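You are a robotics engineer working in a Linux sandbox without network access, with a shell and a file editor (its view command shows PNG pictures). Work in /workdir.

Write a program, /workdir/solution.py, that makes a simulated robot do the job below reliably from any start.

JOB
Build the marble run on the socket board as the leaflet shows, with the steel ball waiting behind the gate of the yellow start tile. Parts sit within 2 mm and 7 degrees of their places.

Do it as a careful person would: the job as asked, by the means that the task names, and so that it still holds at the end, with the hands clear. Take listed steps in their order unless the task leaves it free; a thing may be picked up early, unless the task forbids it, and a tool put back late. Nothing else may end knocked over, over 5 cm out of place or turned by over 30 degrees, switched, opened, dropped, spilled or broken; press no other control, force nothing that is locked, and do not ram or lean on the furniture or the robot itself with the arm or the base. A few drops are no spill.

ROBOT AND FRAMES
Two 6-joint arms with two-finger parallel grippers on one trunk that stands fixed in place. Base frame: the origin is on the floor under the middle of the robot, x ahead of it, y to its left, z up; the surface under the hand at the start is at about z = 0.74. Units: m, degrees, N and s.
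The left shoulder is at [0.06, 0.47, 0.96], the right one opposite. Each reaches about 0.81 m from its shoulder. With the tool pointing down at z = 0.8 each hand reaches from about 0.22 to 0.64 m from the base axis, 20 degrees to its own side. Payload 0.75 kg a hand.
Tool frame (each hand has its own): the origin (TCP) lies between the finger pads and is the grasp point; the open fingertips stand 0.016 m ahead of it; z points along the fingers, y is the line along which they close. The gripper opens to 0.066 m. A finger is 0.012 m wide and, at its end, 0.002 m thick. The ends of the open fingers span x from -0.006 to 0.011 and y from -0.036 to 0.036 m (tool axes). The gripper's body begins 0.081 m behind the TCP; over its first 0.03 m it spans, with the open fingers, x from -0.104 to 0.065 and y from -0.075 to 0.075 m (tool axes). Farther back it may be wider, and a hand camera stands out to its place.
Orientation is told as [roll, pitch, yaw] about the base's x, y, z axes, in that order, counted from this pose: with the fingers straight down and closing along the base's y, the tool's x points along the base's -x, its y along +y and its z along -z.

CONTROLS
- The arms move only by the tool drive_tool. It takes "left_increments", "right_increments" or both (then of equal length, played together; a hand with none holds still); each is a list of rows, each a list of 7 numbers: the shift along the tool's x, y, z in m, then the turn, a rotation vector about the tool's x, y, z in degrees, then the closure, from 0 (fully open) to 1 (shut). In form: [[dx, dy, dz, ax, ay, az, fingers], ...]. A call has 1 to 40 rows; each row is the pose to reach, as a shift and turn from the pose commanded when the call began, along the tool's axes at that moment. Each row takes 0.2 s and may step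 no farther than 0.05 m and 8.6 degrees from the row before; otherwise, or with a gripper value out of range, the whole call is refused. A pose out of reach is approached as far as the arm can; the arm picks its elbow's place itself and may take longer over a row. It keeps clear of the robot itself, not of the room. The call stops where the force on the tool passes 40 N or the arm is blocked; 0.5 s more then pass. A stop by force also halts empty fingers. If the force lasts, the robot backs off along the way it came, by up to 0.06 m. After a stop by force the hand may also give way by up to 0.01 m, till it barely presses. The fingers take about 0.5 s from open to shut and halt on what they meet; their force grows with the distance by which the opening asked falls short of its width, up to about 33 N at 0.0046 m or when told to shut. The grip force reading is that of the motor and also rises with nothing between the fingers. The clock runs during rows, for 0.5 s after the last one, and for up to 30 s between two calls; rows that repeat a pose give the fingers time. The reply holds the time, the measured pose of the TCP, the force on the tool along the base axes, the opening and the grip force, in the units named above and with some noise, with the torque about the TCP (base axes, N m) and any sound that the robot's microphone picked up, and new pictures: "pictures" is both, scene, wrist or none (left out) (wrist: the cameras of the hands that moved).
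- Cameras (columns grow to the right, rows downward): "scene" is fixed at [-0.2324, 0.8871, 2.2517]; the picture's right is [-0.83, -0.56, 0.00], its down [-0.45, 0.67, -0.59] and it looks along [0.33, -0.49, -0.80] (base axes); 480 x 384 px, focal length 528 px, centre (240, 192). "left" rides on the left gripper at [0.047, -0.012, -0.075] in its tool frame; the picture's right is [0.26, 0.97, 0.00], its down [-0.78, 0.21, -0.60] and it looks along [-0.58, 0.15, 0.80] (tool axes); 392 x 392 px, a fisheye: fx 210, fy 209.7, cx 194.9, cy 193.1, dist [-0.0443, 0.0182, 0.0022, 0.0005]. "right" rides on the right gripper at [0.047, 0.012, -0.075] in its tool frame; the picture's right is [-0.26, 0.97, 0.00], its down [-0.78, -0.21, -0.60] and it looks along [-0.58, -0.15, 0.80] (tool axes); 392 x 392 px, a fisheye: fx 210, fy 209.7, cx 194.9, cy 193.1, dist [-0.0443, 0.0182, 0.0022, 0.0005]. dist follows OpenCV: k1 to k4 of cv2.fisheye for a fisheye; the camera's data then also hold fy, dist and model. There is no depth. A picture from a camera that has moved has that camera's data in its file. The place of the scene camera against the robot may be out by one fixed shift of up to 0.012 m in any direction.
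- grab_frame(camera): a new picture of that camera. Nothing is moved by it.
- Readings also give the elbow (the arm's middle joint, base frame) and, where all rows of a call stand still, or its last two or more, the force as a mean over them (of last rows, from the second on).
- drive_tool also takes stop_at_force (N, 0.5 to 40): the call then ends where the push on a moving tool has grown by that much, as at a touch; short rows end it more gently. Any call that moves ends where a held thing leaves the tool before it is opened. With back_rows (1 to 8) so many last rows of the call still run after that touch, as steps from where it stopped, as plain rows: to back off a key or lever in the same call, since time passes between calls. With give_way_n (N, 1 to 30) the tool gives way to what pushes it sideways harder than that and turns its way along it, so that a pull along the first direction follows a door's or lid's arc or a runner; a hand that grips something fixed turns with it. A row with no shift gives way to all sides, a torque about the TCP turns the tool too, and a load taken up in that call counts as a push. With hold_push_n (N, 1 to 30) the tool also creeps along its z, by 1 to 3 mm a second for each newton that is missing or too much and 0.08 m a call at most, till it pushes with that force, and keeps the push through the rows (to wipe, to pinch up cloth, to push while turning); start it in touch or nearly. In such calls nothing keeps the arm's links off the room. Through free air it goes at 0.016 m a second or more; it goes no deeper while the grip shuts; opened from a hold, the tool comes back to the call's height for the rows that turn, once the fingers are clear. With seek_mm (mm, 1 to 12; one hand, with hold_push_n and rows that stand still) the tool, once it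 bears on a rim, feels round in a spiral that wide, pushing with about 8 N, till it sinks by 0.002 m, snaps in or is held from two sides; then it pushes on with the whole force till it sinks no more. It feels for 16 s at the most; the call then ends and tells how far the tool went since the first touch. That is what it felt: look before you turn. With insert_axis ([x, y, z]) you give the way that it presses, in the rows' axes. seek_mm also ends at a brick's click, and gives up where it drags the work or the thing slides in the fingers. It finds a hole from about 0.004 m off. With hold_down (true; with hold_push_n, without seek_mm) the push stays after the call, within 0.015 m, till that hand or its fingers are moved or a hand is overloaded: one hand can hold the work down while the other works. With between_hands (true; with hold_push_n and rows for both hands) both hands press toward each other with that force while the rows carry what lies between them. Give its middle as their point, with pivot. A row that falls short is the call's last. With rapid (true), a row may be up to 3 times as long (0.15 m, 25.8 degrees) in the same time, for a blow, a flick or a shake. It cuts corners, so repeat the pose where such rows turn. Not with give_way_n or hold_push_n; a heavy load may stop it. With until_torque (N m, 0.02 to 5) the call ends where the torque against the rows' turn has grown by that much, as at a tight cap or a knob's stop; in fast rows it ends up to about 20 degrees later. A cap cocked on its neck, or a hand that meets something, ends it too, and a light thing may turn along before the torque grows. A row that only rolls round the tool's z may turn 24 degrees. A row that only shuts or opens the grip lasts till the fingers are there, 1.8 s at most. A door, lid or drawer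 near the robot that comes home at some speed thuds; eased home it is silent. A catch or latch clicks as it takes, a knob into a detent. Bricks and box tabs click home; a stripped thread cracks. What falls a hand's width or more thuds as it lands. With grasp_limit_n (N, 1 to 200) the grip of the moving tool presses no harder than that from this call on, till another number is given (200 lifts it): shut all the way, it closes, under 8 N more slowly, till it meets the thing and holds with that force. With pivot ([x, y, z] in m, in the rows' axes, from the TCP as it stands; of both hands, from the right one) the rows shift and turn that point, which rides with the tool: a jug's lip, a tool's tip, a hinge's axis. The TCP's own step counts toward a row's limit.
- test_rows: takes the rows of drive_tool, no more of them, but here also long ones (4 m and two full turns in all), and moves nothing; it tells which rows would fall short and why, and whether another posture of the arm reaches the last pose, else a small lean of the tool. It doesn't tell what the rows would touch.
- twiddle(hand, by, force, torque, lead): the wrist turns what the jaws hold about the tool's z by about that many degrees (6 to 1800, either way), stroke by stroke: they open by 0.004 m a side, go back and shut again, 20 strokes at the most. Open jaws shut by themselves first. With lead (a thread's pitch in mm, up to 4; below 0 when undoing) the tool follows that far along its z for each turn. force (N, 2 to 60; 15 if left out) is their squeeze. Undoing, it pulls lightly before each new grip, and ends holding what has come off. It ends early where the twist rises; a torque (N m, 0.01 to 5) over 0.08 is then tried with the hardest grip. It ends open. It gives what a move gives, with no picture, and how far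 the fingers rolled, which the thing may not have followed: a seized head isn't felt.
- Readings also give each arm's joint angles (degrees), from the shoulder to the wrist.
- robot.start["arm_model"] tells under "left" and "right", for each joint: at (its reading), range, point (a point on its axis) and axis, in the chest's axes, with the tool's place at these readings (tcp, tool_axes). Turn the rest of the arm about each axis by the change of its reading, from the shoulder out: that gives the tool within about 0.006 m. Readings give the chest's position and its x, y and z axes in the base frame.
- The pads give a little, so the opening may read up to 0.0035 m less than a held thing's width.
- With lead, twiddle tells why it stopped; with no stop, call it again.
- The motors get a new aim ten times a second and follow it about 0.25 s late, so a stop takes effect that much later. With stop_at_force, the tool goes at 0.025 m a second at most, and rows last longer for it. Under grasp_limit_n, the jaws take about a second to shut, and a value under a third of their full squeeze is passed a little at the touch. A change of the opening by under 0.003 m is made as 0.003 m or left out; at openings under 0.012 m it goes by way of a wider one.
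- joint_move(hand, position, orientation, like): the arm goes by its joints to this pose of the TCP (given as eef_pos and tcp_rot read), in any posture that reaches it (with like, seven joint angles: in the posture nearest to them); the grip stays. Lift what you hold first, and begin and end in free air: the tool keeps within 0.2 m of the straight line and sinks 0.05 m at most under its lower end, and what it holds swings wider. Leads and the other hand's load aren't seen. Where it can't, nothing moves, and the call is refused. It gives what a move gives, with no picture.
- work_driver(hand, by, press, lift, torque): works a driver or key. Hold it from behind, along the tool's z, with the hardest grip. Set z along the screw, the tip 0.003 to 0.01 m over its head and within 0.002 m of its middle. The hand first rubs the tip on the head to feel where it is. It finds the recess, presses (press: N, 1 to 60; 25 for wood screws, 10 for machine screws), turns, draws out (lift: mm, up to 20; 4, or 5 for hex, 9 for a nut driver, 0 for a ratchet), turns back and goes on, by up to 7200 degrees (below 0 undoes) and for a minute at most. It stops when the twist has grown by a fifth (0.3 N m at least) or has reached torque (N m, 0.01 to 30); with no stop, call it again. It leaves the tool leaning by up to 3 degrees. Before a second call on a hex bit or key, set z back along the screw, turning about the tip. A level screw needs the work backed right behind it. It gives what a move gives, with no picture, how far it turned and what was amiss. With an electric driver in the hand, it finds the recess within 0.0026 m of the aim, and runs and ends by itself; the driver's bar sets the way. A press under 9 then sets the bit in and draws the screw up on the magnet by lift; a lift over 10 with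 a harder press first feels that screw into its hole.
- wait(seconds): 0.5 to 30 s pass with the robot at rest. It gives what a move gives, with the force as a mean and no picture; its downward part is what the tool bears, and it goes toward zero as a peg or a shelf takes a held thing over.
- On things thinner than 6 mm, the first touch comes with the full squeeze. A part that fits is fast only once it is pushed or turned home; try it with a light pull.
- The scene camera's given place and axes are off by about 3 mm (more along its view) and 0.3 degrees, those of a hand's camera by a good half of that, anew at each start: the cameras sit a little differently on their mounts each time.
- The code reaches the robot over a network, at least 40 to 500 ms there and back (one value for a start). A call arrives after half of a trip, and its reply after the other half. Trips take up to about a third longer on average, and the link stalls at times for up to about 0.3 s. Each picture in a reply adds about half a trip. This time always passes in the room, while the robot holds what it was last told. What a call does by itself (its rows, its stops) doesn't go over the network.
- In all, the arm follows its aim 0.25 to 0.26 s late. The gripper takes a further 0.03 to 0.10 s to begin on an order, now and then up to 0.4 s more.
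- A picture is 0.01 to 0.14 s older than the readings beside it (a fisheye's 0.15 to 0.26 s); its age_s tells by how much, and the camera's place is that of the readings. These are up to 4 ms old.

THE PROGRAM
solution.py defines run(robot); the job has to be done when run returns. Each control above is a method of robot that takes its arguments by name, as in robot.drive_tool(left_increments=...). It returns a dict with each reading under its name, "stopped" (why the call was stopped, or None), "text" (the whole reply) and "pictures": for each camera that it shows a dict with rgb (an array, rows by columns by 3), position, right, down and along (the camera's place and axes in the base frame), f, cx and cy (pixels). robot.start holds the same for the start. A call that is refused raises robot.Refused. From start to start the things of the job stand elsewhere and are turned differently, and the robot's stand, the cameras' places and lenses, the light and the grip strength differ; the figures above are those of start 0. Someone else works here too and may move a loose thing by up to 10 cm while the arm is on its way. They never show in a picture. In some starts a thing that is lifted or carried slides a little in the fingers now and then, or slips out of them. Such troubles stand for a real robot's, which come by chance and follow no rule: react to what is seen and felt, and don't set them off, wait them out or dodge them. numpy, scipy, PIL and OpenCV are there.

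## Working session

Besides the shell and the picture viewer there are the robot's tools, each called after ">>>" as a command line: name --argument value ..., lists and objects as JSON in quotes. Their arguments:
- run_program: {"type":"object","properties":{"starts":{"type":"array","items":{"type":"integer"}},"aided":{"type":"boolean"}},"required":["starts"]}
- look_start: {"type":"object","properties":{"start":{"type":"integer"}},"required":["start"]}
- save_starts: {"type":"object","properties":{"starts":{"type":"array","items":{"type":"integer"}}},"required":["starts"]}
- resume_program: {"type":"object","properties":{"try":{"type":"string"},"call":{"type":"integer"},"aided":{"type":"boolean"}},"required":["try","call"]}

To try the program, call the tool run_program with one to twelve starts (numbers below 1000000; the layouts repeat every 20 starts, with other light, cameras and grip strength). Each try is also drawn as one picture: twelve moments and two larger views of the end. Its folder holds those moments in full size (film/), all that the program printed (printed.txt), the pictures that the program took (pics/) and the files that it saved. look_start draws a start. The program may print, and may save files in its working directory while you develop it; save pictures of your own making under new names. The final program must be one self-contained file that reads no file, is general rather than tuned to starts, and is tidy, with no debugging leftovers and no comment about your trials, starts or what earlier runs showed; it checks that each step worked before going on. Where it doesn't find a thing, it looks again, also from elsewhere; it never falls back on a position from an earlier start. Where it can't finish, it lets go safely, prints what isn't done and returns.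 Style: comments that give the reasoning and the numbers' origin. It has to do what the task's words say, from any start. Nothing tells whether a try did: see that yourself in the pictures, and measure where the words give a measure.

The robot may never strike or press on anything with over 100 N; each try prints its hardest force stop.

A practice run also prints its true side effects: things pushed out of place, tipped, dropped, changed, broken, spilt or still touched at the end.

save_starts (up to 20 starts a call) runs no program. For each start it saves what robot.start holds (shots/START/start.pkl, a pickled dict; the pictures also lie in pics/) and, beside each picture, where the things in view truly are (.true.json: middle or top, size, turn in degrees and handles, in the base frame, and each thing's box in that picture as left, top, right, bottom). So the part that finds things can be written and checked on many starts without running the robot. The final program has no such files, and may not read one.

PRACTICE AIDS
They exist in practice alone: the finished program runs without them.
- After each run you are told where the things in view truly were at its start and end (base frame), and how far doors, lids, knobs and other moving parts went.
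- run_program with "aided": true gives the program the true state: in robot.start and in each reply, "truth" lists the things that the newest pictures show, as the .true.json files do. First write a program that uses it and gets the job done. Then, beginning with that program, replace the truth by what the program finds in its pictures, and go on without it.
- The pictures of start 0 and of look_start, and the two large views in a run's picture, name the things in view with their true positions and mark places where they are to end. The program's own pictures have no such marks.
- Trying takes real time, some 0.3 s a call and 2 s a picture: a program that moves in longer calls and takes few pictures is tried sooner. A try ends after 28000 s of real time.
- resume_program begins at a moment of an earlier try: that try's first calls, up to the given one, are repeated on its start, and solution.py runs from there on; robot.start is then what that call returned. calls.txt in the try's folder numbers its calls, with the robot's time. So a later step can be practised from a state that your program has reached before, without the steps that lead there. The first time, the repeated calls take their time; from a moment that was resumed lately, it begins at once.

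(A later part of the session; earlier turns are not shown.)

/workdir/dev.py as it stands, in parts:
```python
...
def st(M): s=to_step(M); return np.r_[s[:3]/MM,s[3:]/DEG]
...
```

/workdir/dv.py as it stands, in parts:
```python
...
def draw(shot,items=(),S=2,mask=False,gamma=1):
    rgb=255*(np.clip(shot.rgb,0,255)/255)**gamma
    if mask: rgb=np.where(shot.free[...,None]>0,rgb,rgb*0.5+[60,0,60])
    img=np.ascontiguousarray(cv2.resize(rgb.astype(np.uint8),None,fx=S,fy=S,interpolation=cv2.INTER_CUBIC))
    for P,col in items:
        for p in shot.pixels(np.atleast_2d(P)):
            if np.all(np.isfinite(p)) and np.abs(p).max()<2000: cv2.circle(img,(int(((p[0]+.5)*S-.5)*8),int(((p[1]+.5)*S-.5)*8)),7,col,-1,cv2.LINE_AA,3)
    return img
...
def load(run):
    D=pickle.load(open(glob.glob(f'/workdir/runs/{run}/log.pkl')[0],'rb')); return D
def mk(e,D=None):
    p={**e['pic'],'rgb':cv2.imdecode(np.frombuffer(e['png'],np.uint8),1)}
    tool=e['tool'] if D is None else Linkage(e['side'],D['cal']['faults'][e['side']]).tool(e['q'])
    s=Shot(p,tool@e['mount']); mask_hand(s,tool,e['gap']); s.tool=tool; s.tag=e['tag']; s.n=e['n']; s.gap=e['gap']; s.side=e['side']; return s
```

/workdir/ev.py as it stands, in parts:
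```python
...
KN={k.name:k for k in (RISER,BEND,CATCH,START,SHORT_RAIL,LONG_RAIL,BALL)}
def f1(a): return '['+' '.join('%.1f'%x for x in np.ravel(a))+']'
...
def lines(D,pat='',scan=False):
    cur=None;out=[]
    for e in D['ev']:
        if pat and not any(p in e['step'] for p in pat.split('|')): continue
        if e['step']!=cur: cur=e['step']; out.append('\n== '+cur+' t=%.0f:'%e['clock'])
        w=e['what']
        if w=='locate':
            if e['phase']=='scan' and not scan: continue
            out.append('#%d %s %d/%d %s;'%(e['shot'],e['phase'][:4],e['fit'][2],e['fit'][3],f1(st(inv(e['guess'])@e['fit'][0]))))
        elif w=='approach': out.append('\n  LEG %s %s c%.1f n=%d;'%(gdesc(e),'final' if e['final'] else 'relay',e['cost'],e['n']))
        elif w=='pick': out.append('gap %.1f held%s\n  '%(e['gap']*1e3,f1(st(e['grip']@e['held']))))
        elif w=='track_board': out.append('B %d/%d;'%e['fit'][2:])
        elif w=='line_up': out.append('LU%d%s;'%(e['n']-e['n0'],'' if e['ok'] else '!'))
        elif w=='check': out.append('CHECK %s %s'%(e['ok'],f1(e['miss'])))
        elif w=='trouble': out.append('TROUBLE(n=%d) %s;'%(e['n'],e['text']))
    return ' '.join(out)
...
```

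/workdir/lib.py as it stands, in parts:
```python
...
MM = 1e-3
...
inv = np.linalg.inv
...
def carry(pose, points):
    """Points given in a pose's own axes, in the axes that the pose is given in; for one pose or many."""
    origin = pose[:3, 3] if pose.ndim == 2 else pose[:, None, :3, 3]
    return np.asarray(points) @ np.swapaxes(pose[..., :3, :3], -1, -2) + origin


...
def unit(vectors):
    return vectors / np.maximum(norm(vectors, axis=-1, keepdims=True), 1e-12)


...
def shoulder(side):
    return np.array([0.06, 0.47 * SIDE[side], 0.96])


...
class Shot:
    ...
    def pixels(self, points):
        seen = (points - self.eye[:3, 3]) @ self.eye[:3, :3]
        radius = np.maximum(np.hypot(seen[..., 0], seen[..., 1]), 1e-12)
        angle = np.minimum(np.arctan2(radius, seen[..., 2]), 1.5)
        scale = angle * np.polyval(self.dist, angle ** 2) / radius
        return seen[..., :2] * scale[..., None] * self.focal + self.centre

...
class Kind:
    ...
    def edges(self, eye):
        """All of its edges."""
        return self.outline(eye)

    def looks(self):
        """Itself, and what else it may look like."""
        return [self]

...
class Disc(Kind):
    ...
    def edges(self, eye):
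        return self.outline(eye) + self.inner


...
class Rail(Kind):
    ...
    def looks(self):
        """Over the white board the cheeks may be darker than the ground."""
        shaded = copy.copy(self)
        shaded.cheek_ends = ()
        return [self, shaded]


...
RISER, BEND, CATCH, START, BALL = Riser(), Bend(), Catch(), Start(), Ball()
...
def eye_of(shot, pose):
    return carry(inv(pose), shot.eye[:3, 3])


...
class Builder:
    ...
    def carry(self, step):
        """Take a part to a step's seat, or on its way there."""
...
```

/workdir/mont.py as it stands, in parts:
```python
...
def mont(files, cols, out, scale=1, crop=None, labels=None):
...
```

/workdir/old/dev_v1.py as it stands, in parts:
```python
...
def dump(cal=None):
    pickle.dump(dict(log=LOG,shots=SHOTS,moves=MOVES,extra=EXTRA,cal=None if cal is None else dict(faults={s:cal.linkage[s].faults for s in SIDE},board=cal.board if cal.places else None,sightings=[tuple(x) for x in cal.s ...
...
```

```bash
cd /workdir && export OMP_NUM_THREADS=1 OPENBLAS_NUM_THREADS=1 && cat > t61.py <<'E'
from ev import *
D=load(sys.argv[1]); name=sys.argv[3]; ims=[]
for k in map(int,sys.argv[2].split(',')):
    s=mk(D['shots'][k]); e=[e for e in D['ev'] if e['what'] in('track_board','state') and e['shot']<=k][-1]
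    n=[n for n in e['built'] if name in n][0]; P=e['board']@e['built'][n]; kind=BEND if 'bend' in n else START
    E=kind.edges(eye_of(s,P)); S=4; crop=75
    im=draw(s,[(carry(P,E.points),(0,255,0))],S); c=s.pixels(P[:3,3][None])[0]
    x,y=(np.clip(c,crop,392-crop)*S).astype(int); im=np.ascontiguousarray(im[y-crop*S:y+crop*S,x-crop*S:x+crop*S])
    cv2.putText(im,str(k),(5,20),0,0.7,(255,0,0),2); ims.append(im)
mont(ims,3,'v/a.png')
E
python3 t61.py 040_start231 108,109,110,111,112,125 'bend tile of tower 3'
python3 - <<'E'
from ev import *
D=load('040_start231')
for e in D['ev']:
    if 398<=e['n']<=432 and e['what'] in('line_up','lower','set_gap','track_seat'):
        print(e['n'],e['what'],f1(e['miss']) if 'miss' in e else '', '%.1f'%(e['depth']*1e3) if 'depth' in e else '', f1(e['tool'][:3,3]*1e3) if 'tool' in e else '', f1(e['seat'][:3,3]*1e3) if 'seat' in e else '')
for l in D['log']:
    if 402<=l[0]<=413 and l[1]=='drive_tool': print(l[0],l[2],len(list(l[3].values())[0]),l[4]['right_eef_pos'],l[4]['right_force'],l[4].get('sound'))
print(D['log'][405][4].keys())
E
```

```text
401 lower  1.3 [485.9 -380.8 766.2] 
402 lower  1.2 [485.2 -380.7 766.3] 
403 set_gap   [485.4 -380.7 766.3] 
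407 track_seat    [442.8 -116.4 766.8]
409 line_up [3.6 0.8 6.7 0.6 -0.6 -0.0]   
410 lower  7.2 [445.2 -115.4 782.2] 
411 track_seat    [442.8 -116.0 767.1]
412 set_gap   [445.5 -115.3 782.4] 
414 track_seat    [442.5 -116.4 766.8]
416 track_seat    [442.6 -116.0 767.1]
418 track_seat    [441.2 -115.6 766.7]
423 lower  1.6 [435.2 -120.1 778.2] 
424 set_gap   [434.9 -119.8 778.3] 
428 track_seat    [442.7 -116.4 766.9]
430 line_up [3.4 1.2 6.4 0.2 -0.5 0.1]   
431 lower  6.8 [446.6 -113.5 785.1] 
432 track_seat    [442.5 -115.8 766.8]
402 ('the rail from tower 3 to 4', 'pick') 3 [0.4823, -0.381, 0.7673] [-3.7, -1.4, -0.5] None
403 ('the rail from tower 3 to 4', 'pick') 2 [0.4825, -0.381, 0.7673] [6.9, 1.8, 0.7] None
404 ('the rail from tower 3 to 4', 'pick') 4 [0.4813, -0.3806, 0.7877] [-2.2, -0.1, -1.9] None
406 ('the rail from tower 3 to 4', 'insert') 19 [0.4427, -0.1171, 0.8013] [2.7, 2.8, -0.4] None
408 ('the rail from tower 3 to 4', 'insert') 4 [0.4451, -0.1174, 0.7908] [2.3, 1.0, -0.9] None
409 ('the rail from tower 3 to 4', 'insert') 3 [0.4464, -0.1152, 0.7912] [9.3, 7.3, -0.4] None
410 ('the rail from tower 3 to 4', 'insert') 4 [0.444, -0.117, 0.7836] [-2.6, -2.0, -0.1] None
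412 ('the rail from tower 3 to 4', 'insert') 2 [0.4443, -0.1168, 0.7838] [-3.3, -5.0, -1.8] None
413 ('the rail from tower 3 to 4', 'insert') 5 [0.4438, -0.1174, 0.8016] [12.0, 10.9, -2.6] None
dict_keys(['stopped', 'clock', 'left_eef_pos', 'left_tcp_rot', 'left_force', 'left_wrist_torque', 'left_finger_gap', 'left_gripper_force', 'left_joint angles', 'left_elbow', 'right_eef_pos', 'right_tcp_rot', 'right_force', 'right_wrist_torque', 'right_finger_gap', 'right_gripper_force', 'right_joint angles', 'right_elbow', "right joints allow a turn about the tool's z of", 'chest position', 'chest axes'])
```

View /workdir/v/a.png

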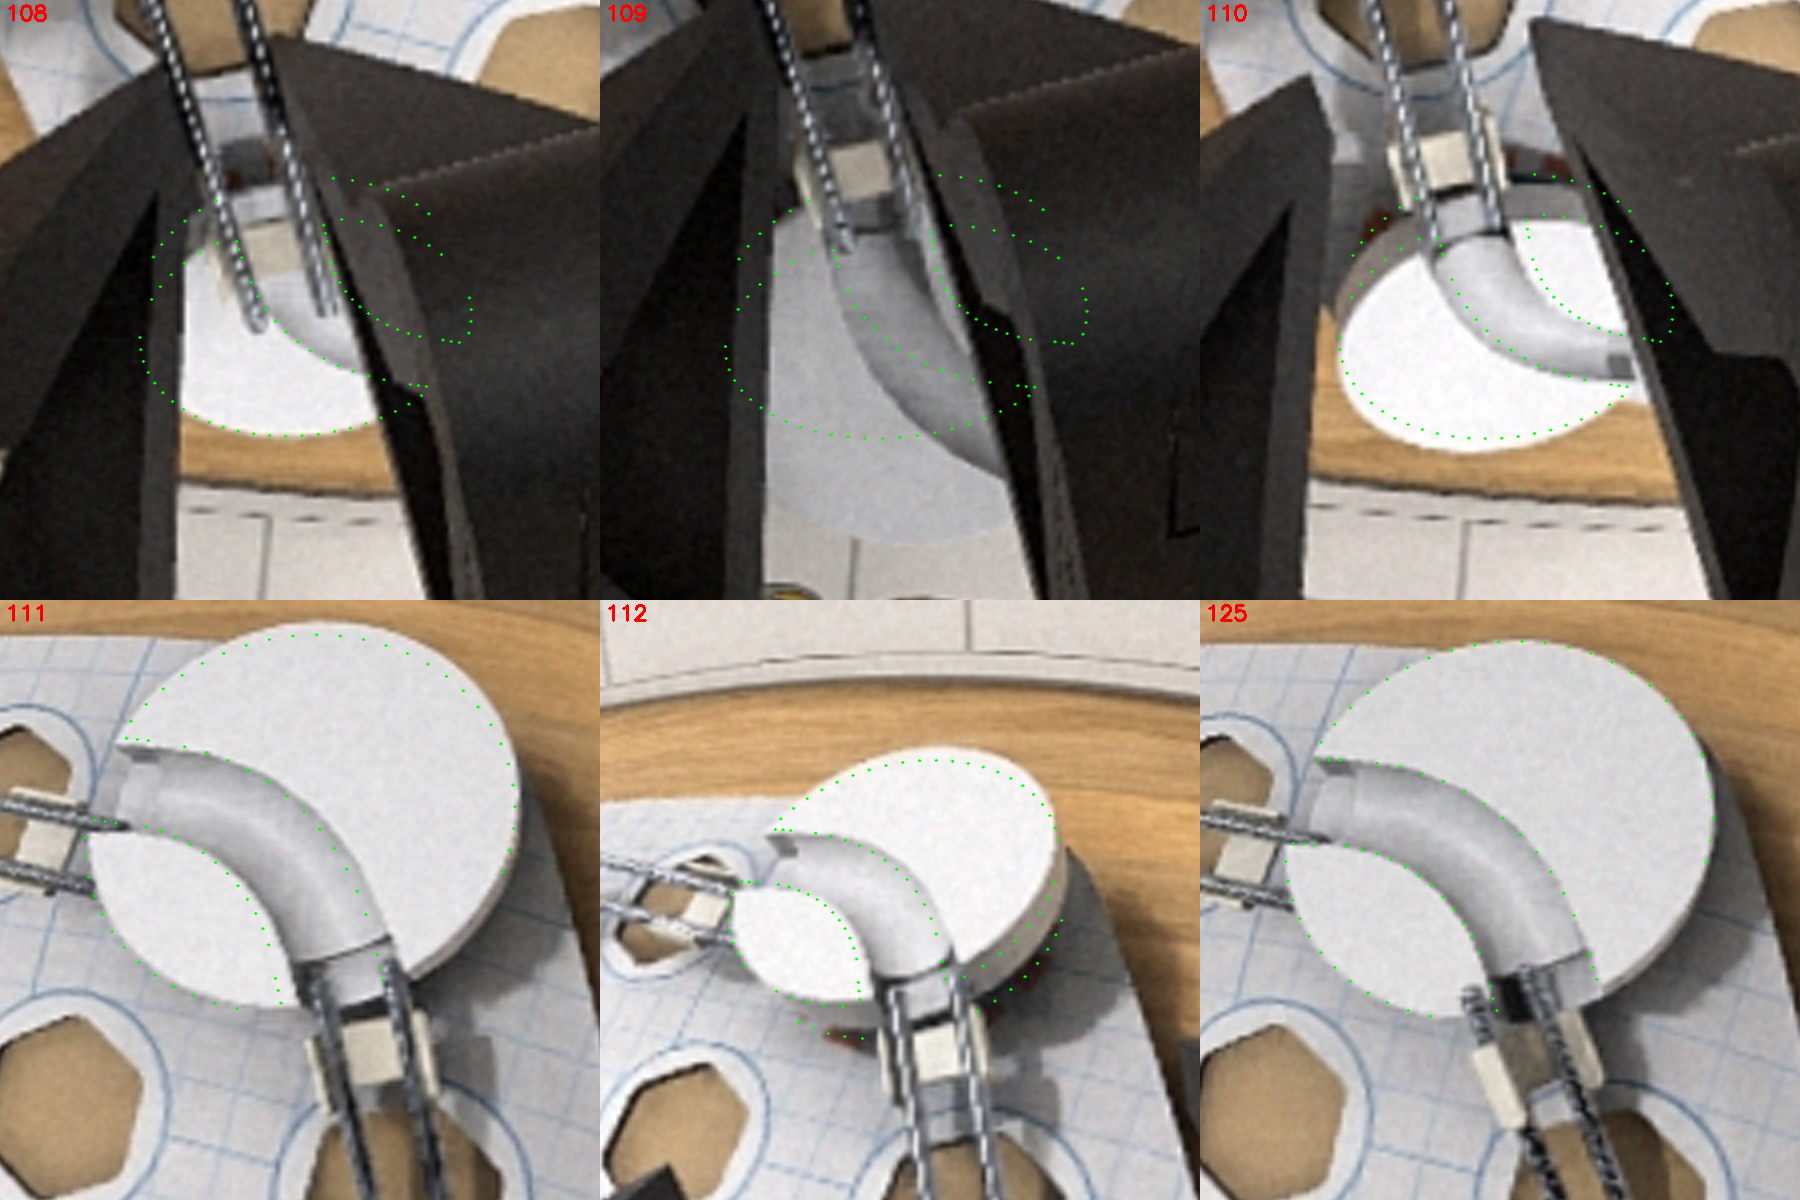

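```bash
cd /workdir && export OMP_NUM_THREADS=1 OPENBLAS_NUM_THREADS=1 && python3 t61.py 040_start231 115,116,119,123,124,126 'bend tile of tower 3'
cat > t62.py <<'E'
# rail inserts: fits of the supporting tiles in each look, the low ones
from ev import *
n=0
for r in sorted(sum([glob.glob(f'runs/{p}*') for p in sys.argv[1].split(',')],[])):
    D=load(r[5:])
    for i,e in enumerate(D['ev']):
        if e['what']=='insert' : pass
        if e['what']=='locate' and e['phase']=='track_seat' and 'rail' in e['step']:
            n+=1
            m,s=e['fit'][2:]
            if s>=15 and m/s<0.75: print(r[5:],e['step'][-6:],'#%d'%e['shot'],D['shots'][e['shot']]['tag'][1],e['kind'][:6],m,s,f1(st(inv(e['guess'])@e['fit'][0])))
print(n)
E
python3 t62.py 025,026,029,031,033,038,040 | grep -v start231
```

```text
026_start121 1 to 2 #107 insert white  49 79 [1.1 -0.3 0.1 -0.0 0.0 4.3]
026_start130 3 to 4 #113 insert white  8 23 [1.2 -0.3 0.0 -0.0 0.0 0.6]
026_start130 1 to 2 #122 insert white  11 17 [-0.2 -0.2 0.0 -0.0 -0.0 0.4]
026_start130 1 to 2 #123 insert white  18 28 [-0.1 0.0 -0.0 -0.0 -0.0 -0.2]
026_start134 2 to 3 #117 insert white  20 27 [0.0 0.0 0.0 -0.0 -0.0 -0.0]
026_start134 2 to 3 #117 insert white  28 39 [0.1 -0.2 0.1 -0.0 -0.0 0.5]
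026_start134 2 to 3 #118 insert white  19 39 [-1.3 -0.1 -0.1 0.0 -0.0 2.4]
031_start164 2 to 3 #106 insert white  45 62 [0.1 0.2 -0.0 -0.0 -0.0 -0.4]
031_start164 2 to 3 #107 insert white  41 59 [-0.0 0.4 0.0 -0.0 0.0 2.7]
031_start164 2 to 3 #109 insert white  41 60 [-0.0 0.2 0.0 -0.0 0.0 0.9]
031_start164 1 to 2 #120 insert white  12 29 [-0.7 -1.3 0.0 0.0 -0.0 1.3]
031_start173 1 to 2 #112 insert white  19 33 [0.3 -0.2 0.1 0.0 0.0 -2.2]
031_start173 1 to 2 #113 insert white  20 33 [1.3 -0.3 0.0 -0.0 0.0 -0.1]
031_start173 1 to 2 #114 insert white  20 34 [-0.1 -0.8 0.0 0.0 0.0 -1.5]
033_start181 3 to 4 #109 insert white  8 27 [0.3 -0.9 0.0 0.0 -0.0 -3.0]
038_start206 3 to 4 #130 insert white  27 38 [-1.2 -1.2 0.0 0.0 -0.0 -3.7]
038_start210 3 to 4 #109 insert white  10 26 [-1.6 -1.5 -0.0 0.0 -0.0 -0.7]
038_start222 2 to 3 #97 check white  40 54 [-0.2 -0.2 0.0 -0.0 -0.0 0.6]
040_start233 3 to 4 #113 insert white  8 24 [-2.7 -1.5 -0.0 0.0 -0.0 -2.2]
040_start233 3 to 4 #114 insert white  7 27 [0.9 -0.7 0.0 0.0 -0.0 -0.5]
040_start234 2 to 3 #109 insert white  23 32 [0.6 1.3 0.0 -0.0 -0.0 -6.4]
040_start240 3 to 4 #109 insert white  10 28 [1.7 -0.1 0.0 -0.0 0.0 0.7]
1424
```

View /workdir/v/a.png

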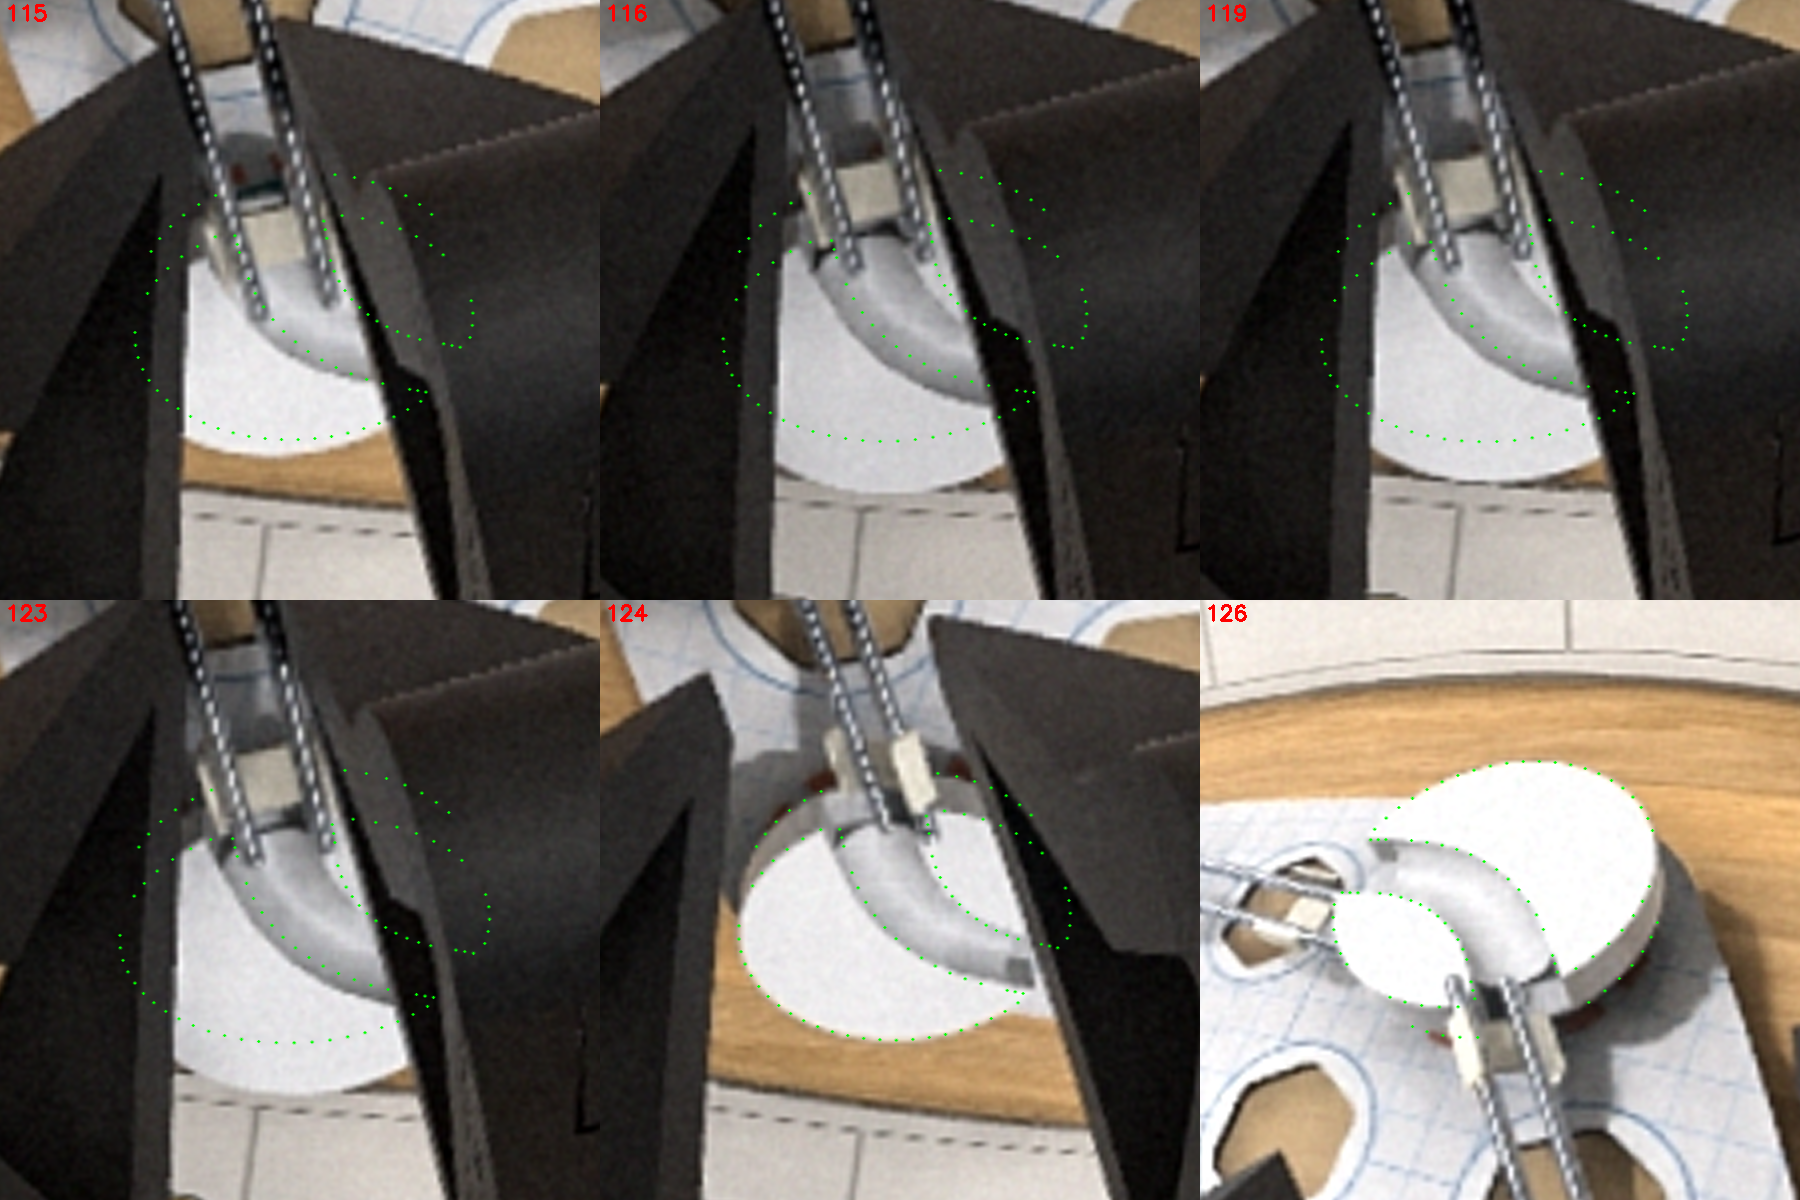

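```bash
cd /workdir && export OMP_NUM_THREADS=1 OPENBLAS_NUM_THREADS=1 && cat > t63.py <<'E'
from ev import *
ims=[]
for spec in sys.argv[1:]:
    run,k,t=spec.split(':'); k=int(k); D=load(run); name='bend tile of tower '+t
    s=mk(D['shots'][k]); e=[e for e in D['ev'] if e['what'] in('track_board','state') and e['shot']<=k][-1]
    n=[n for n in e['built'] if name in n][0]; P=e['board']@e['built'][n]; kind=BEND
    E=kind.edges(eye_of(s,P)); S=4; crop=56
    im=draw(s,[(carry(P,E.points),(0,255,0))],S); c=s.pixels(P[:3,3][None])[0]
    x,y=(np.clip(c,crop,392-crop)*S).astype(int); im=np.ascontiguousarray(im[y-crop*S:y+crop*S,x-crop*S:x+crop*S])
    cv2.putText(im,run[-3:]+' #%d'%k,(5,20),0,0.7,(255,0,0),2); ims.append(im)
    lu=[e for e in D['ev'] if e['what']=='line_up' and e['shot']<k][-1]; print(spec,f1(lu['miss']))
mont(ims,4,'v/a.png')
E
python3 t63.py 026_start130:113:3 033_start181:109:3 038_start206:130:3 038_start210:109:3 040_start233:113:3 040_start240:109:3 026_start121:107:2 031_start164:120:2 031_start173:112:2 026_start134:118:2 031_start164:107:2 040_start234:109:2
```

```text
026_start130:113:3 [4.9 0.3 8.8 0.2 -0.6 0.1]
033_start181:109:3 [3.0 0.3 6.5 -0.1 -0.4 -0.1]
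038_start206:130:3 [-0.1 -2.6 7.4 -0.7 -0.3 0.0]
038_start210:109:3 [3.5 0.1 8.1 -0.1 -0.9 0.1]
040_start233:113:3 [3.1 -0.2 6.1 0.1 -0.7 -0.0]
040_start240:109:3 [-2.4 -0.9 5.1 -0.2 0.7 0.1]
026_start121:107:2 [1.9 1.0 10.7 2.6 1.9 0.4]
031_start164:120:2 [-1.8 -0.4 7.1 -0.0 1.1 -0.1]
031_start173:112:2 [0.0 -0.5 4.4 -0.3 -0.1 -0.1]
026_start134:118:2 [2.5 -6.1 7.3 -0.6 0.3 0.4]
031_start164:107:2 [-0.8 3.3 13.7 0.4 -0.4 0.0]
040_start234:109:2 [0.6 -1.9 2.1 2.0 0.4 -0.5]
```

View /workdir/v/a.png

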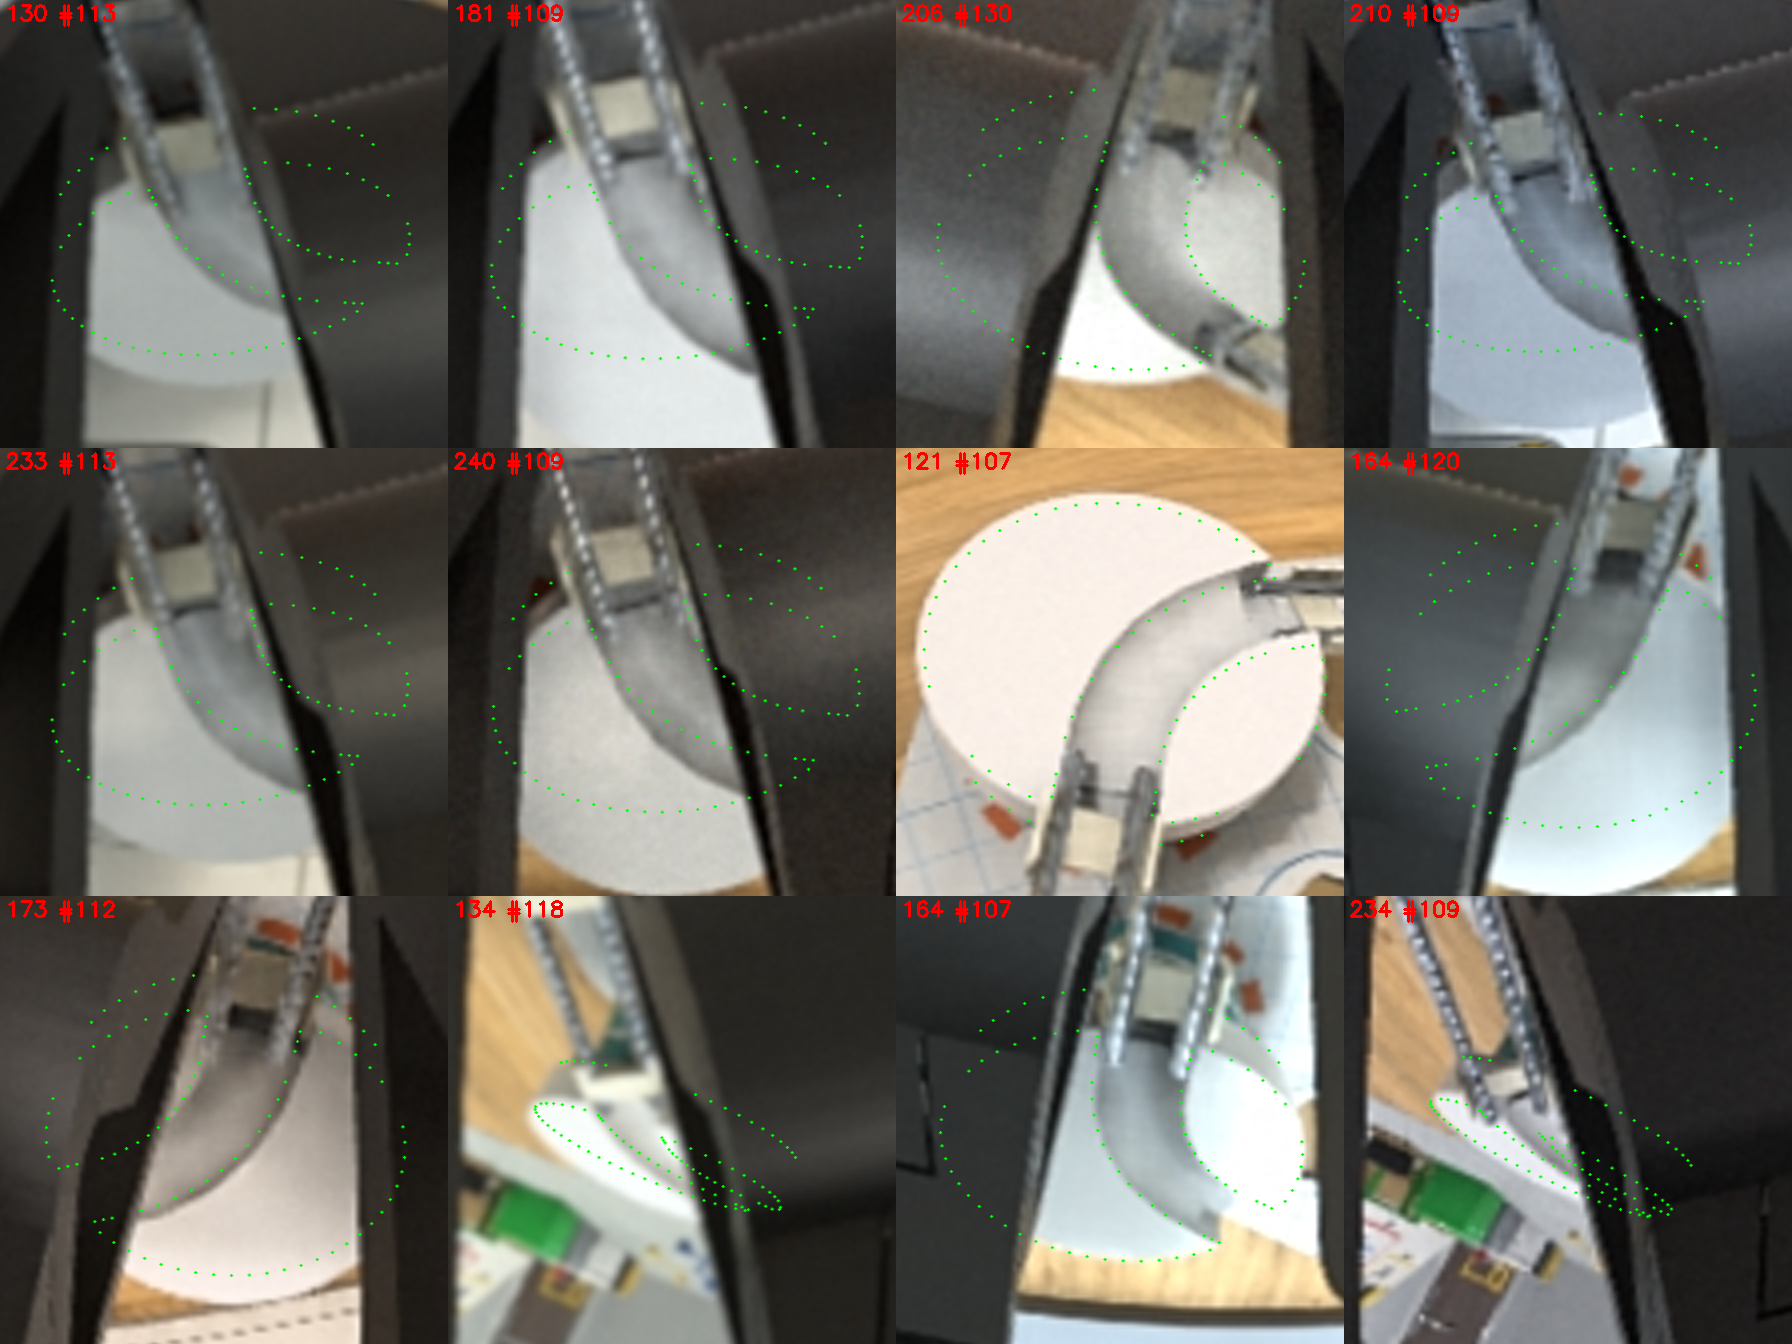

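```bash
cd /workdir && export OMP_NUM_THREADS=1 OPENBLAS_NUM_THREADS=1 && cat > t64.py <<'E'
# rail inserts: pose at each low look relative to the seat; tipped?; outcome
from ev import *
rows=[]
for r in sorted(sum([glob.glob(f'runs/{p}*') for p in sys.argv[1].split(',')],[])):
    D=load(r[5:]); E=D['ev']; held=None; tiles=[]; leg=None
    for i,e in enumerate(E):
        if 'rail' not in e['step']: continue
        if e['what']=='approach': leg=e; looks=[]
        if e['what']=='locate' and e['phase']=='insert': held=np.array(e['fit'][0]); kind=KN[e['kind']]; tiles=[]
        if e['what']=='locate' and e['phase']=='track_seat': tiles.append(e['fit'][2]/e['fit'][3] if e['fit'][3]>=15 else 1)
        if e['what']=='track_seat' and D['shots'][e['shot']]['tag'][1]=='insert':
            seat=e['seat']; ends=np.array([carry(inv(seat)@held,(s*(kind.half-3)*MM,0,0)) for s in(-1,1)])/MM; ends=ends[np.argsort(ends[:,0])]
            tool=D['shots'][e['shot']]['tool']; far=int((inv(seat)@tool)[0,0]<0)   # end away from the camera
            b=seat[:2,3]-shoulder(leg['side'])[:2]; out=seat[:2,0]@unit(b); 
            roll=np.degrees(np.arcsin((inv(seat)@held)[2,1]))
            looks.append(dict(run=r[5:],step=e['step'][-6:],shot=e['shot'],x=ends[:,0].mean()*np.sign(out),y=ends[[1-far,far],1],z=ends[[1-far,far],2],roll=roll,out=abs(out),tile=min(tiles),side=leg['side']))
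        if e['what']=='check' and leg is not None and looks and 'ok' not in looks[-1]:
            looks[-1].update(ok=e['ok'],miss=e['miss']); rows+=looks[1:]; looks=[]
pickle.dump(rows,open('rr.pkl','wb'))
E
python3 t64.py 025,026,029,031,033,038,040; python3 - <<'E'
import pickle,numpy as np
np.set_printoptions(precision=1,suppress=True)
R=[r for r in pickle.load(open('/workdir/rr.pkl','rb')) if not(r['run'].endswith('231') and r['shot']>112)]
for r in R:
    if r['tile']<0.72: print(r['run'],r['step'],r['shot'],'x %.1f'%r['x'],r['y'],r['z'],'roll %.0f out %.2f tile %.2f'%(r['roll'],r['out'],r['tile']),r.get('ok'))
for st in('1 to 2','2 to 3','3 to 4'):
    A=[r for r in R if r['step']==st and 'ok' in r and abs(r['roll'])<8]
    z=np.array([r['z'] for r in A]); y=np.array([r['y'] for r in A]); x=np.array([r['x'] for r in A])
    print(st,len(A),'z',z.mean(0),z.std(0),'y',y.mean(0),y.std(0),'x %.2f %.2f'%(x.mean(),x.std()),'max z',np.sort(z.max(1))[-8:],'min z top',np.sort(z.min(1))[-8:])
    print('   fails',[(r['run'][-3:],r['z'],r['y'],r['miss']) for r in A if not r['ok']])
A=[r for r in R if r['step']=='3 to 4' and r['out']>0.8]
print(len(A)); 
for r in sorted(A,key=lambda r:r['x'])[-25:]: print(r['run'][-3:],'x %.1f'%r['x'],r['y'],r['z'],'%.2f'%r['tile'])
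E
```

```text
026_start121 1 to 2 107 x 1.4 [ 0.4 -0.5] [ 8.2 10.5] roll 9 out 0.98 tile 0.62 None
026_start130 3 to 4 113 x 3.5 [-0.4 -0.5] [7.  6.8] roll -0 out 0.98 tile 0.35 None
026_start130 1 to 2 123 x -1.9 [0.1 0. ] [4.3 3.4] roll -0 out 0.98 tile 0.64 True
026_start134 2 to 3 117 x 2.4 [ 1.2 -0.3] [8.1 6.6] roll -31 out 0.60 tile 0.72 None
026_start134 2 to 3 118 x -0.1 [-1.3 -0.7] [5.5 4.1] roll -30 out 0.60 tile 0.49 False
031_start164 2 to 3 107 x -1.3 [-1.7 -0.1] [7.4 8. ] roll 2 out 0.53 tile 0.69 None
031_start164 2 to 3 109 x -0.1 [-0.1  0.1] [9.7 7.2] roll 2 out 0.53 tile 0.68 None
031_start164 1 to 2 120 x -0.3 [-0.2 -0.3] [3.5 3.7] roll 0 out 0.99 tile 0.41 True
031_start173 1 to 2 112 x -0.9 [-0.6 -0.5] [7.2 7.2] roll -1 out 0.97 tile 0.58 None
031_start173 1 to 2 113 x -0.8 [-0.3 -0.7] [6.8 7.1] roll -2 out 0.97 tile 0.61 None
031_start173 1 to 2 114 x -1.3 [-0.6 -1.1] [6.7 6.9] roll -3 out 0.97 tile 0.59 None
033_start181 3 to 4 109 x 0.2 [-0.  -0.4] [4.3 4.3] roll 0 out 0.98 tile 0.30 True
038_start206 3 to 4 130 x -0.1 [-0.4 -1.6] [8.3 7.9] roll -1 out 0.34 tile 0.71 None
038_start210 3 to 4 109 x 1.5 [0.3 0.5] [5.6 5.7] roll 0 out 0.98 tile 0.38 False
040_start231 3 to 4 109 x -0.1 [0.1 0.1] [3.9 3.3] roll 0 out 0.95 tile 0.51 False
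040_start233 3 to 4 113 x 1.7 [-0.2  0.3] [5.9 6.2] roll -0 out 0.97 tile 0.33 None
040_start233 3 to 4 114 x 1.5 [-0.5  0.4] [5.2 5.5] roll -1 out 0.97 tile 0.26 True
040_start234 2 to 3 109 x -0.4 [-2.3 -0.8] [3.1 3.6] roll -34 out 0.62 tile 0.72 False
040_start240 3 to 4 109 x 0.9 [ 0.1 -0.4] [5.2 5.2] roll 0 out 0.94 tile 0.36 True
1 to 2 60 z [4.3 4. ] [1.2 1.2] y [-0.  -0.2] [0.2 0.4] x -0.99 0.68 max z [5.8 5.8 6.  6.1 6.2 6.2 6.5 6.6] min z top [5.4 5.4 5.5 5.6 5.9 6.  6.2 6.2]
   fails [('116', array([6. , 6.2]), array([-0.2, -0.4]), array([ 0.3, -0.4,  1.5, -1.1, -1.5, -0.3])), ('142', array([4.5, 4.3]), array([0.6, 0.5]), array([ 0. ,  0.6,  2.9, -0.2,  1.3, -0. ])), ('172', array([4.3, 3.7]), array([-0.2, -0.4]), array([-1.1, -0.3,  1. ,  0.9, -2.5, -0.3])), ('181', array([2.2, 2.7]), array([0.2, 0.5]), array([-1.4, -0.3,  3.3, -7.4,  2.3,  0.2]))]
2 to 3 34 z [4.4 4.5] [1.2 1.3] y [-0.1 -0.2] [0.4 0.3] x 0.47 0.85 max z [5.8 5.8 5.9 6.  6.1 6.2 6.3 6.5] min z top [5.1 5.1 5.2 5.3 5.5 5.6 6.1 6.2]
   fails []
3 to 4 68 z [4.3 4.2] [1.  0.9] y [0.1 0. ] [0.3 0.4] x 0.49 0.77 max z [5.6 5.7 5.9 6.  6.1 6.2 6.4 6.4] min z top [5.3 5.4 5.4 5.5 5.6 5.7 5.9 6.3]
   fails [('123', array([2.3, 2.9]), array([ 0.1, -0.9]), array([ 0.1, -0.1,  1.7,  1. , -1.3, -0.3])), ('204', array([6.4, 6.3]), array([0.4, 0.8]), array([ 0.5,  0.4,  1.8,  0.9, -1.4,  0.5])), ('210', array([5.6, 5.7]), array([0.3, 0.5]), array([-2.1,  0.5,  0. , 12. ,  2.9,  0. ])), ('213', array([5. , 5.6]), array([0.3, 0.1]), array([-1. ,  0.1,  0.8,  0.1,  2.7,  0.1])), ('217', array([2.5, 3.5]), array([0.3, 0.4]), array([-0.8,  0.7,  2.5,  6.8,  1.2, -0.2])), ('223', array([3. , 3.1]), array([ 0.5, -0. ]), array([ 0. ,  0.3,  1.8,  2.3, -0.9, -0.3])), ('231', array([3.9, 3.3]), array([0.1, 0.1]), array([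 1.2,  1.2,  1.2, -0.3,  3.9, -2.3]))]
78
225 x 1.0 [0.2 0.4] [4.5 4.7] 0.95
142 x 1.1 [0.3 0.5] [3.6 3.4] 0.93
216 x 1.1 [ 0.6 -0.4] [5.4 5.5] 0.97
145 x 1.2 [0.  0.5] [4.8 5.1] 0.97
176 x 1.2 [ 0.6 -0.2] [6.9 7. ] 0.98
163 x 1.3 [ 0.7 -0. ] [4.1 4.2] 0.97
228 x 1.4 [-0.3 -0.4] [4.9 4.9] 0.97
210 x 1.5 [0.3 0.5] [5.6 5.7] 0.38
233 x 1.5 [-0.5  0.4] [5.2 5.5] 0.26
115 x 1.6 [-0.2 -0. ] [5.9 6. ] 0.94
182 x 1.7 [-0.  -0.1] [7.6 7.3] 0.93
213 x 1.7 [0.3 0.1] [5.  5.6] 0.95
233 x 1.7 [-0.2  0.3] [5.9 6.2] 0.33
211 x 1.8 [-0.4 -0.7] [4.5 5. ] 0.96
185 x 1.8 [ 0.3 -0. ] [5.1 5.1] 1.00
218 x 1.9 [-0.5 -0.5] [4.9 4.1] 0.98
228 x 1.9 [-0.3 -0.5] [5.7 5.5] 0.95
168 x 1.9 [-0.1 -0.3] [5.  4.7] 0.93
116 x 2.0 [0.  0.2] [5.4 5. ] 0.97
117 x 2.2 [-1.4 -1.1] [8.5 7.9] 1.00
124 x 2.3 [-0.1 -0.1] [6.4 5.7] 0.92
217 x 2.3 [ 0.1 -0.7] [8.  8.3] 1.00
177 x 2.6 [-0.5 -1.2] [8.6 8.3] 0.97
217 x 2.9 [-0.8 -1.2] [9.6 9. ] 0.91
130 x 3.5 [-0.4 -0.5] [7.  6.8] 0.35
```

```bash
cd /workdir && cat src/60_plan.py; cat src/35_hand.py | head -60; grep -n "drop\|guided" src/*.py
```

```text
# --------------------------------------------------------------------------
# Choosing a part, an arm and a grip
# --------------------------------------------------------------------------

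HOVER = 22 * MM      # the hand looks from this far over where it grips
RELAY_COST = 5.0     # as bad as holding a part with the tool tilted by 40 degrees, twice

# One carry: goal is where the part is to lie, and final tells its seat from a place in between.
Leg = namedtuple("Leg", "cost part arm grip goal final")


class Planner:
    """Neither arm reaches everything, so a part may have to be put down for the other arm, or for another grip."""

    def __init__(self, site, arms):
        self.site, self.arms = site, arms

    def costs(self, arm, kind, pose, but=None):
        """The cost of each of a kind's grips on a part at this pose."""
        tools = pose @ kind.grips
        cost = np.maximum(arm.strain(tools), arm.strain(shift(z=HOVER) @ tools)) + kind.awkwardness / 2
        able = np.isfinite(cost)
        if able.any():
            # A rail on the table is so low that the fingertips have to feel for the table.
            floor = min(pose[2, 3] - kind.stands, TRAY_Z) - 1.5 * MM
            # What seems sunk into the board is seen too low.
            sunk = max(0, self.site.board[2, 3] + kind.stands - kind.sinks - pose[2, 3]) * self.site.is_over_board(pose)
            cost[able] += np.where(self.site.hand_is_clear(shift(z=sunk) @ tools[able], kind.opening, but, floor), 0, np.inf)
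        return cost

    def view(self, kind, pose, tried=()):
        """An arm and a pose of its open tool from which a part is seen well, unlike those tried.

        It is over one of the part's grips, leaning back toward the arm where the reach ends.
        """
        options = []
        for arm, lean in itertools.product(self.arms, range(0, 41, 8)):
            spot = level(*pose[:3, 3], bearing(arm.side, pose[:3, 3]))
            tools = spot @ turn("y", -lean * DEG) @ shift(z=HOVER + lean * MM / 4) @ inv(spot) @ pose @ kind.grips
            costs = arm.strain(tools) + kind.awkwardness / 2 + (lean / 20) ** 2
            for view in tried:
                costs = costs + 20 * ramp(angle_between(view, tools), 30 * DEG, 0)
            able = np.flatnonzero(np.isfinite(costs))
            able = able[self.site.hand_is_clear(tools[able], FULL_GAP)]
            options += [(costs[k], arm, tools[k]) for k in able]
        if not options:
            raise Trouble(f"no arm can look at the {kind.name}")
        return min(options, key=lambda option: option[0])[1:]

    def grip_in_place(self, step):
        """The arm and the grip that suit a built part best; None if no hand gets at it."""
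        pose = self.site.board @ step.pose
        costs = np.array([self.costs(arm, step.kind, pose, step) for arm in self.arms])
        arm, grip = np.unravel_index(np.argmin(costs), costs.shape)
        return (self.arms[arm], step.kind.grips[grip]) if np.isfinite(costs.min()) else None

    def relay_places(self, kind, but):
        """Free places on the table in front of the board; for the ball, which would roll away there, free sockets."""
        site = self.site
        if kind is BALL:
            spots = carry(site.board, SOCKETS - (0, 0, PEG))
        else:
            toward_robot = -np.sign(site.board[0, 1])
            spots = carry(site.board, [(x, toward_robot * (ROW + BOARD_MARGIN + 0.055), -BOARD_HEIGHT)
                                       for x in (-0.08, 0, 0.08)])
        others = site.solids(but)
        for (x, y, z), yaw in itertools.product(spots, np.arange(0, 360, 30) * DEG):
            place = level(x, y, z + kind.stands, yaw)
            has_room = all(norm(own.middle - other.middle) > own.radius + other.radius + 15 * MM
                           for own in kind.solids(place) for other in others)
            if has_room and (kind is BALL or site.is_clear(carry(place, kind.hull)[None], 5 * MM, 0, but, floor=-np.inf)[0]):
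                yield place

    def best_leg(self, parts, seat, inertia=0.3):
        """The cheapest first carry that brings one of the parts toward a seat; inertia is the cost of a radian to get to it."""
        kind = parts[0].kind
        but = parts[0] if len(parts) == 1 else None
        goals, extras = zip(*[(seat @ way, extra) for way, extra in kind.seatings()])
        # At the seat, where half a millimetre counts, an awkward posture weighs twice.
        at_goal = {arm: 2 * np.array([self.costs(arm, kind, shift(z=kind.drop) @ goal, but) + extra
                                      for goal, extra in zip(goals, extras)]) for arm in self.arms}
        at_part = {(part, arm): self.costs(arm, kind, part.pose, part)
                   + inertia * angle_between(arm.tool, part.pose @ kind.grips) for part in parts for arm in self.arms}

        def legs(places, at_place, final, onward=0.0):
            for (part, arm), first in at_part.items():
                total = first + at_place[arm] + onward
                place, grip = np.unravel_index(np.argmin(total), total.shape)
                yield Leg(total[place, grip], part, arm, kind.grips[grip], places[place], final)

        options = list(legs(goals, at_goal, True))
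        places = list(self.relay_places(kind, but)) if min(leg.cost for leg in options) > RELAY_COST else []
        if places:
            lying = {arm: np.array([self.costs(arm, kind, place, but) for place in places]) for arm in self.arms}
            onward = np.min([(lying[arm] + at_goal[arm].min(0)).min(1) for arm in self.arms], 0)
            if kind is BALL:
                # It is let go a little over the socket, and how it is turned there doesn't matter.
                lying = {arm: np.array([self.costs(arm, kind, shift(z=PEG) @ place, but) for place in places])
                         for arm in self.arms}
            options += legs(places, lying, False, RELAY_COST + onward[:, None])
        best = min(options, key=lambda leg: leg.cost)
        if not np.isfinite(best.cost):
            raise Trouble(f"no arm can take the {kind.name} to its place")
        return best


# --------------------------------------------------------------------------
# The hand as its own camera sees it
# --------------------------------------------------------------------------

FULL_GAP = 0.066
PINCH = shift(3.6 * MM, 0, 16.3 * MM)   # midway between the fingertips' edges, where the toed-in fingers grip


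def tool_pose(position, heading, tilt=0.0, roll=0.0):
    """The tool with its camera behind it as seen along heading, and its fingers tilted that way."""
    return level(*position, heading) @ turn("x", roll) @ turn("y", -tilt) @ DOWN


def drawn_back(tool, height):
    """The tool raised within the plane of its fingers, so that they slide past what lies between them."""
    way = np.array([0, 0, 1]) - tool[2, 1] * tool[:3, 1]
    return shift(*way * height / way[2]) @ tool


def nominal_mount(side):
    """The camera in the tool's axes, as the robot's description gives it."""
    s = SIDE[side]
    axes = np.array([[0.26 * s, 0.97, 0.0], [-0.78, 0.21 * s, -0.6], [-0.58, 0.15 * s, 0.8]]).T
    return frame(Rotation.from_matrix(axes).as_matrix(), (0.047, -0.012 * s, -0.075))


def finger_corners(gap, s):
    """One finger's outline, measured in hand pictures: the near and the far corner of its
    tip, a point up its far edge and one up its back (s is the sign of its y)."""
    corners = np.array([(8.8, 0.1, 16.8), (-1.6, 0.1, 16.8), (-23.1, 5.8, -45), (16.7, 19.6, -25)]) * MM
    return (corners + (0, gap / 2, 0)) * (1, s, 1)


def hand_points(gap):
    """Points on the outside of the fingers and of the gripper's body."""
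    points = []
    for s in (-1, 1):
        near, far, up, back = finger_corners(gap, s)
        outer = np.array([0, s, 0]) * MM
        for tip, root in ((near + 2 * outer, back), (far + 2 * outer, up + 20 * outer), (near, back - 16 * outer), (far, up)):
            points += [tip + share * (root - tip) for share in (0, 0.12, 0.3, 0.6, 1)]
    body = itertools.product(np.linspace(-104, 65, 7), np.linspace(-75, 75, 7))
    return np.array(points + [np.array([x, y, -81]) * MM for x, y in body if x in (-104, 65) or abs(y) == 75])


def finger_edges(gap):
    pieces = []
    for s in (-1, 1):
        near, far, up, back = finger_corners(gap, s)
        pieces += [line(near + 0.15 * (far - near), far + 0.15 * (near - far), (0, -s, 0), BRIGHT, 6),
                   line(far + 0.03 * (up - far), up, (0, -s, 0), BRIGHT, 14),
                   line(near + 0.05 * (back - near), back, (1, 0, 0.3), BRIGHT, 14)]
    return joined(pieces)


def find_mount(side, pictures, gap):
    """The camera's true place on the hand, from the fingers' outline.

    The brightest of several pictures at each pixel shows the black fingers on a light ground.
    """
src/10_geometry.py:9:   the camera's own error drops out.  The part is lined up and let go just over its seat.
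src/45_parts.py:49:    drop = 2.5 * MM      # how far over its seat it is let go
src/45_parts.py:50:    guided = PEG         # below this height over its seat it can touch the seat's sides
src/45_parts.py:239:    drop = 4 * MM
src/45_parts.py:240:    guided = 7 * MM
src/45_parts.py:326:    drop = guided = 5 * MM
src/60_plan.py:80:        at_goal = {arm: 2 * np.array([self.costs(arm, kind, shift(z=kind.drop) @ goal, but) + extra
src/70_job.py:261:        """Line the part up over its seat and let it drop in.
src/70_job.py:268:        above = kind.guided + kind.width / 2 * np.sin(lean_of(way)) - kind.drop + 3.5 * MM
src/70_job.py:274:            goal = shift(z=kind.drop) @ site.track_seat(shot.behind(kind.solids(part.pose)), step) @ way
```

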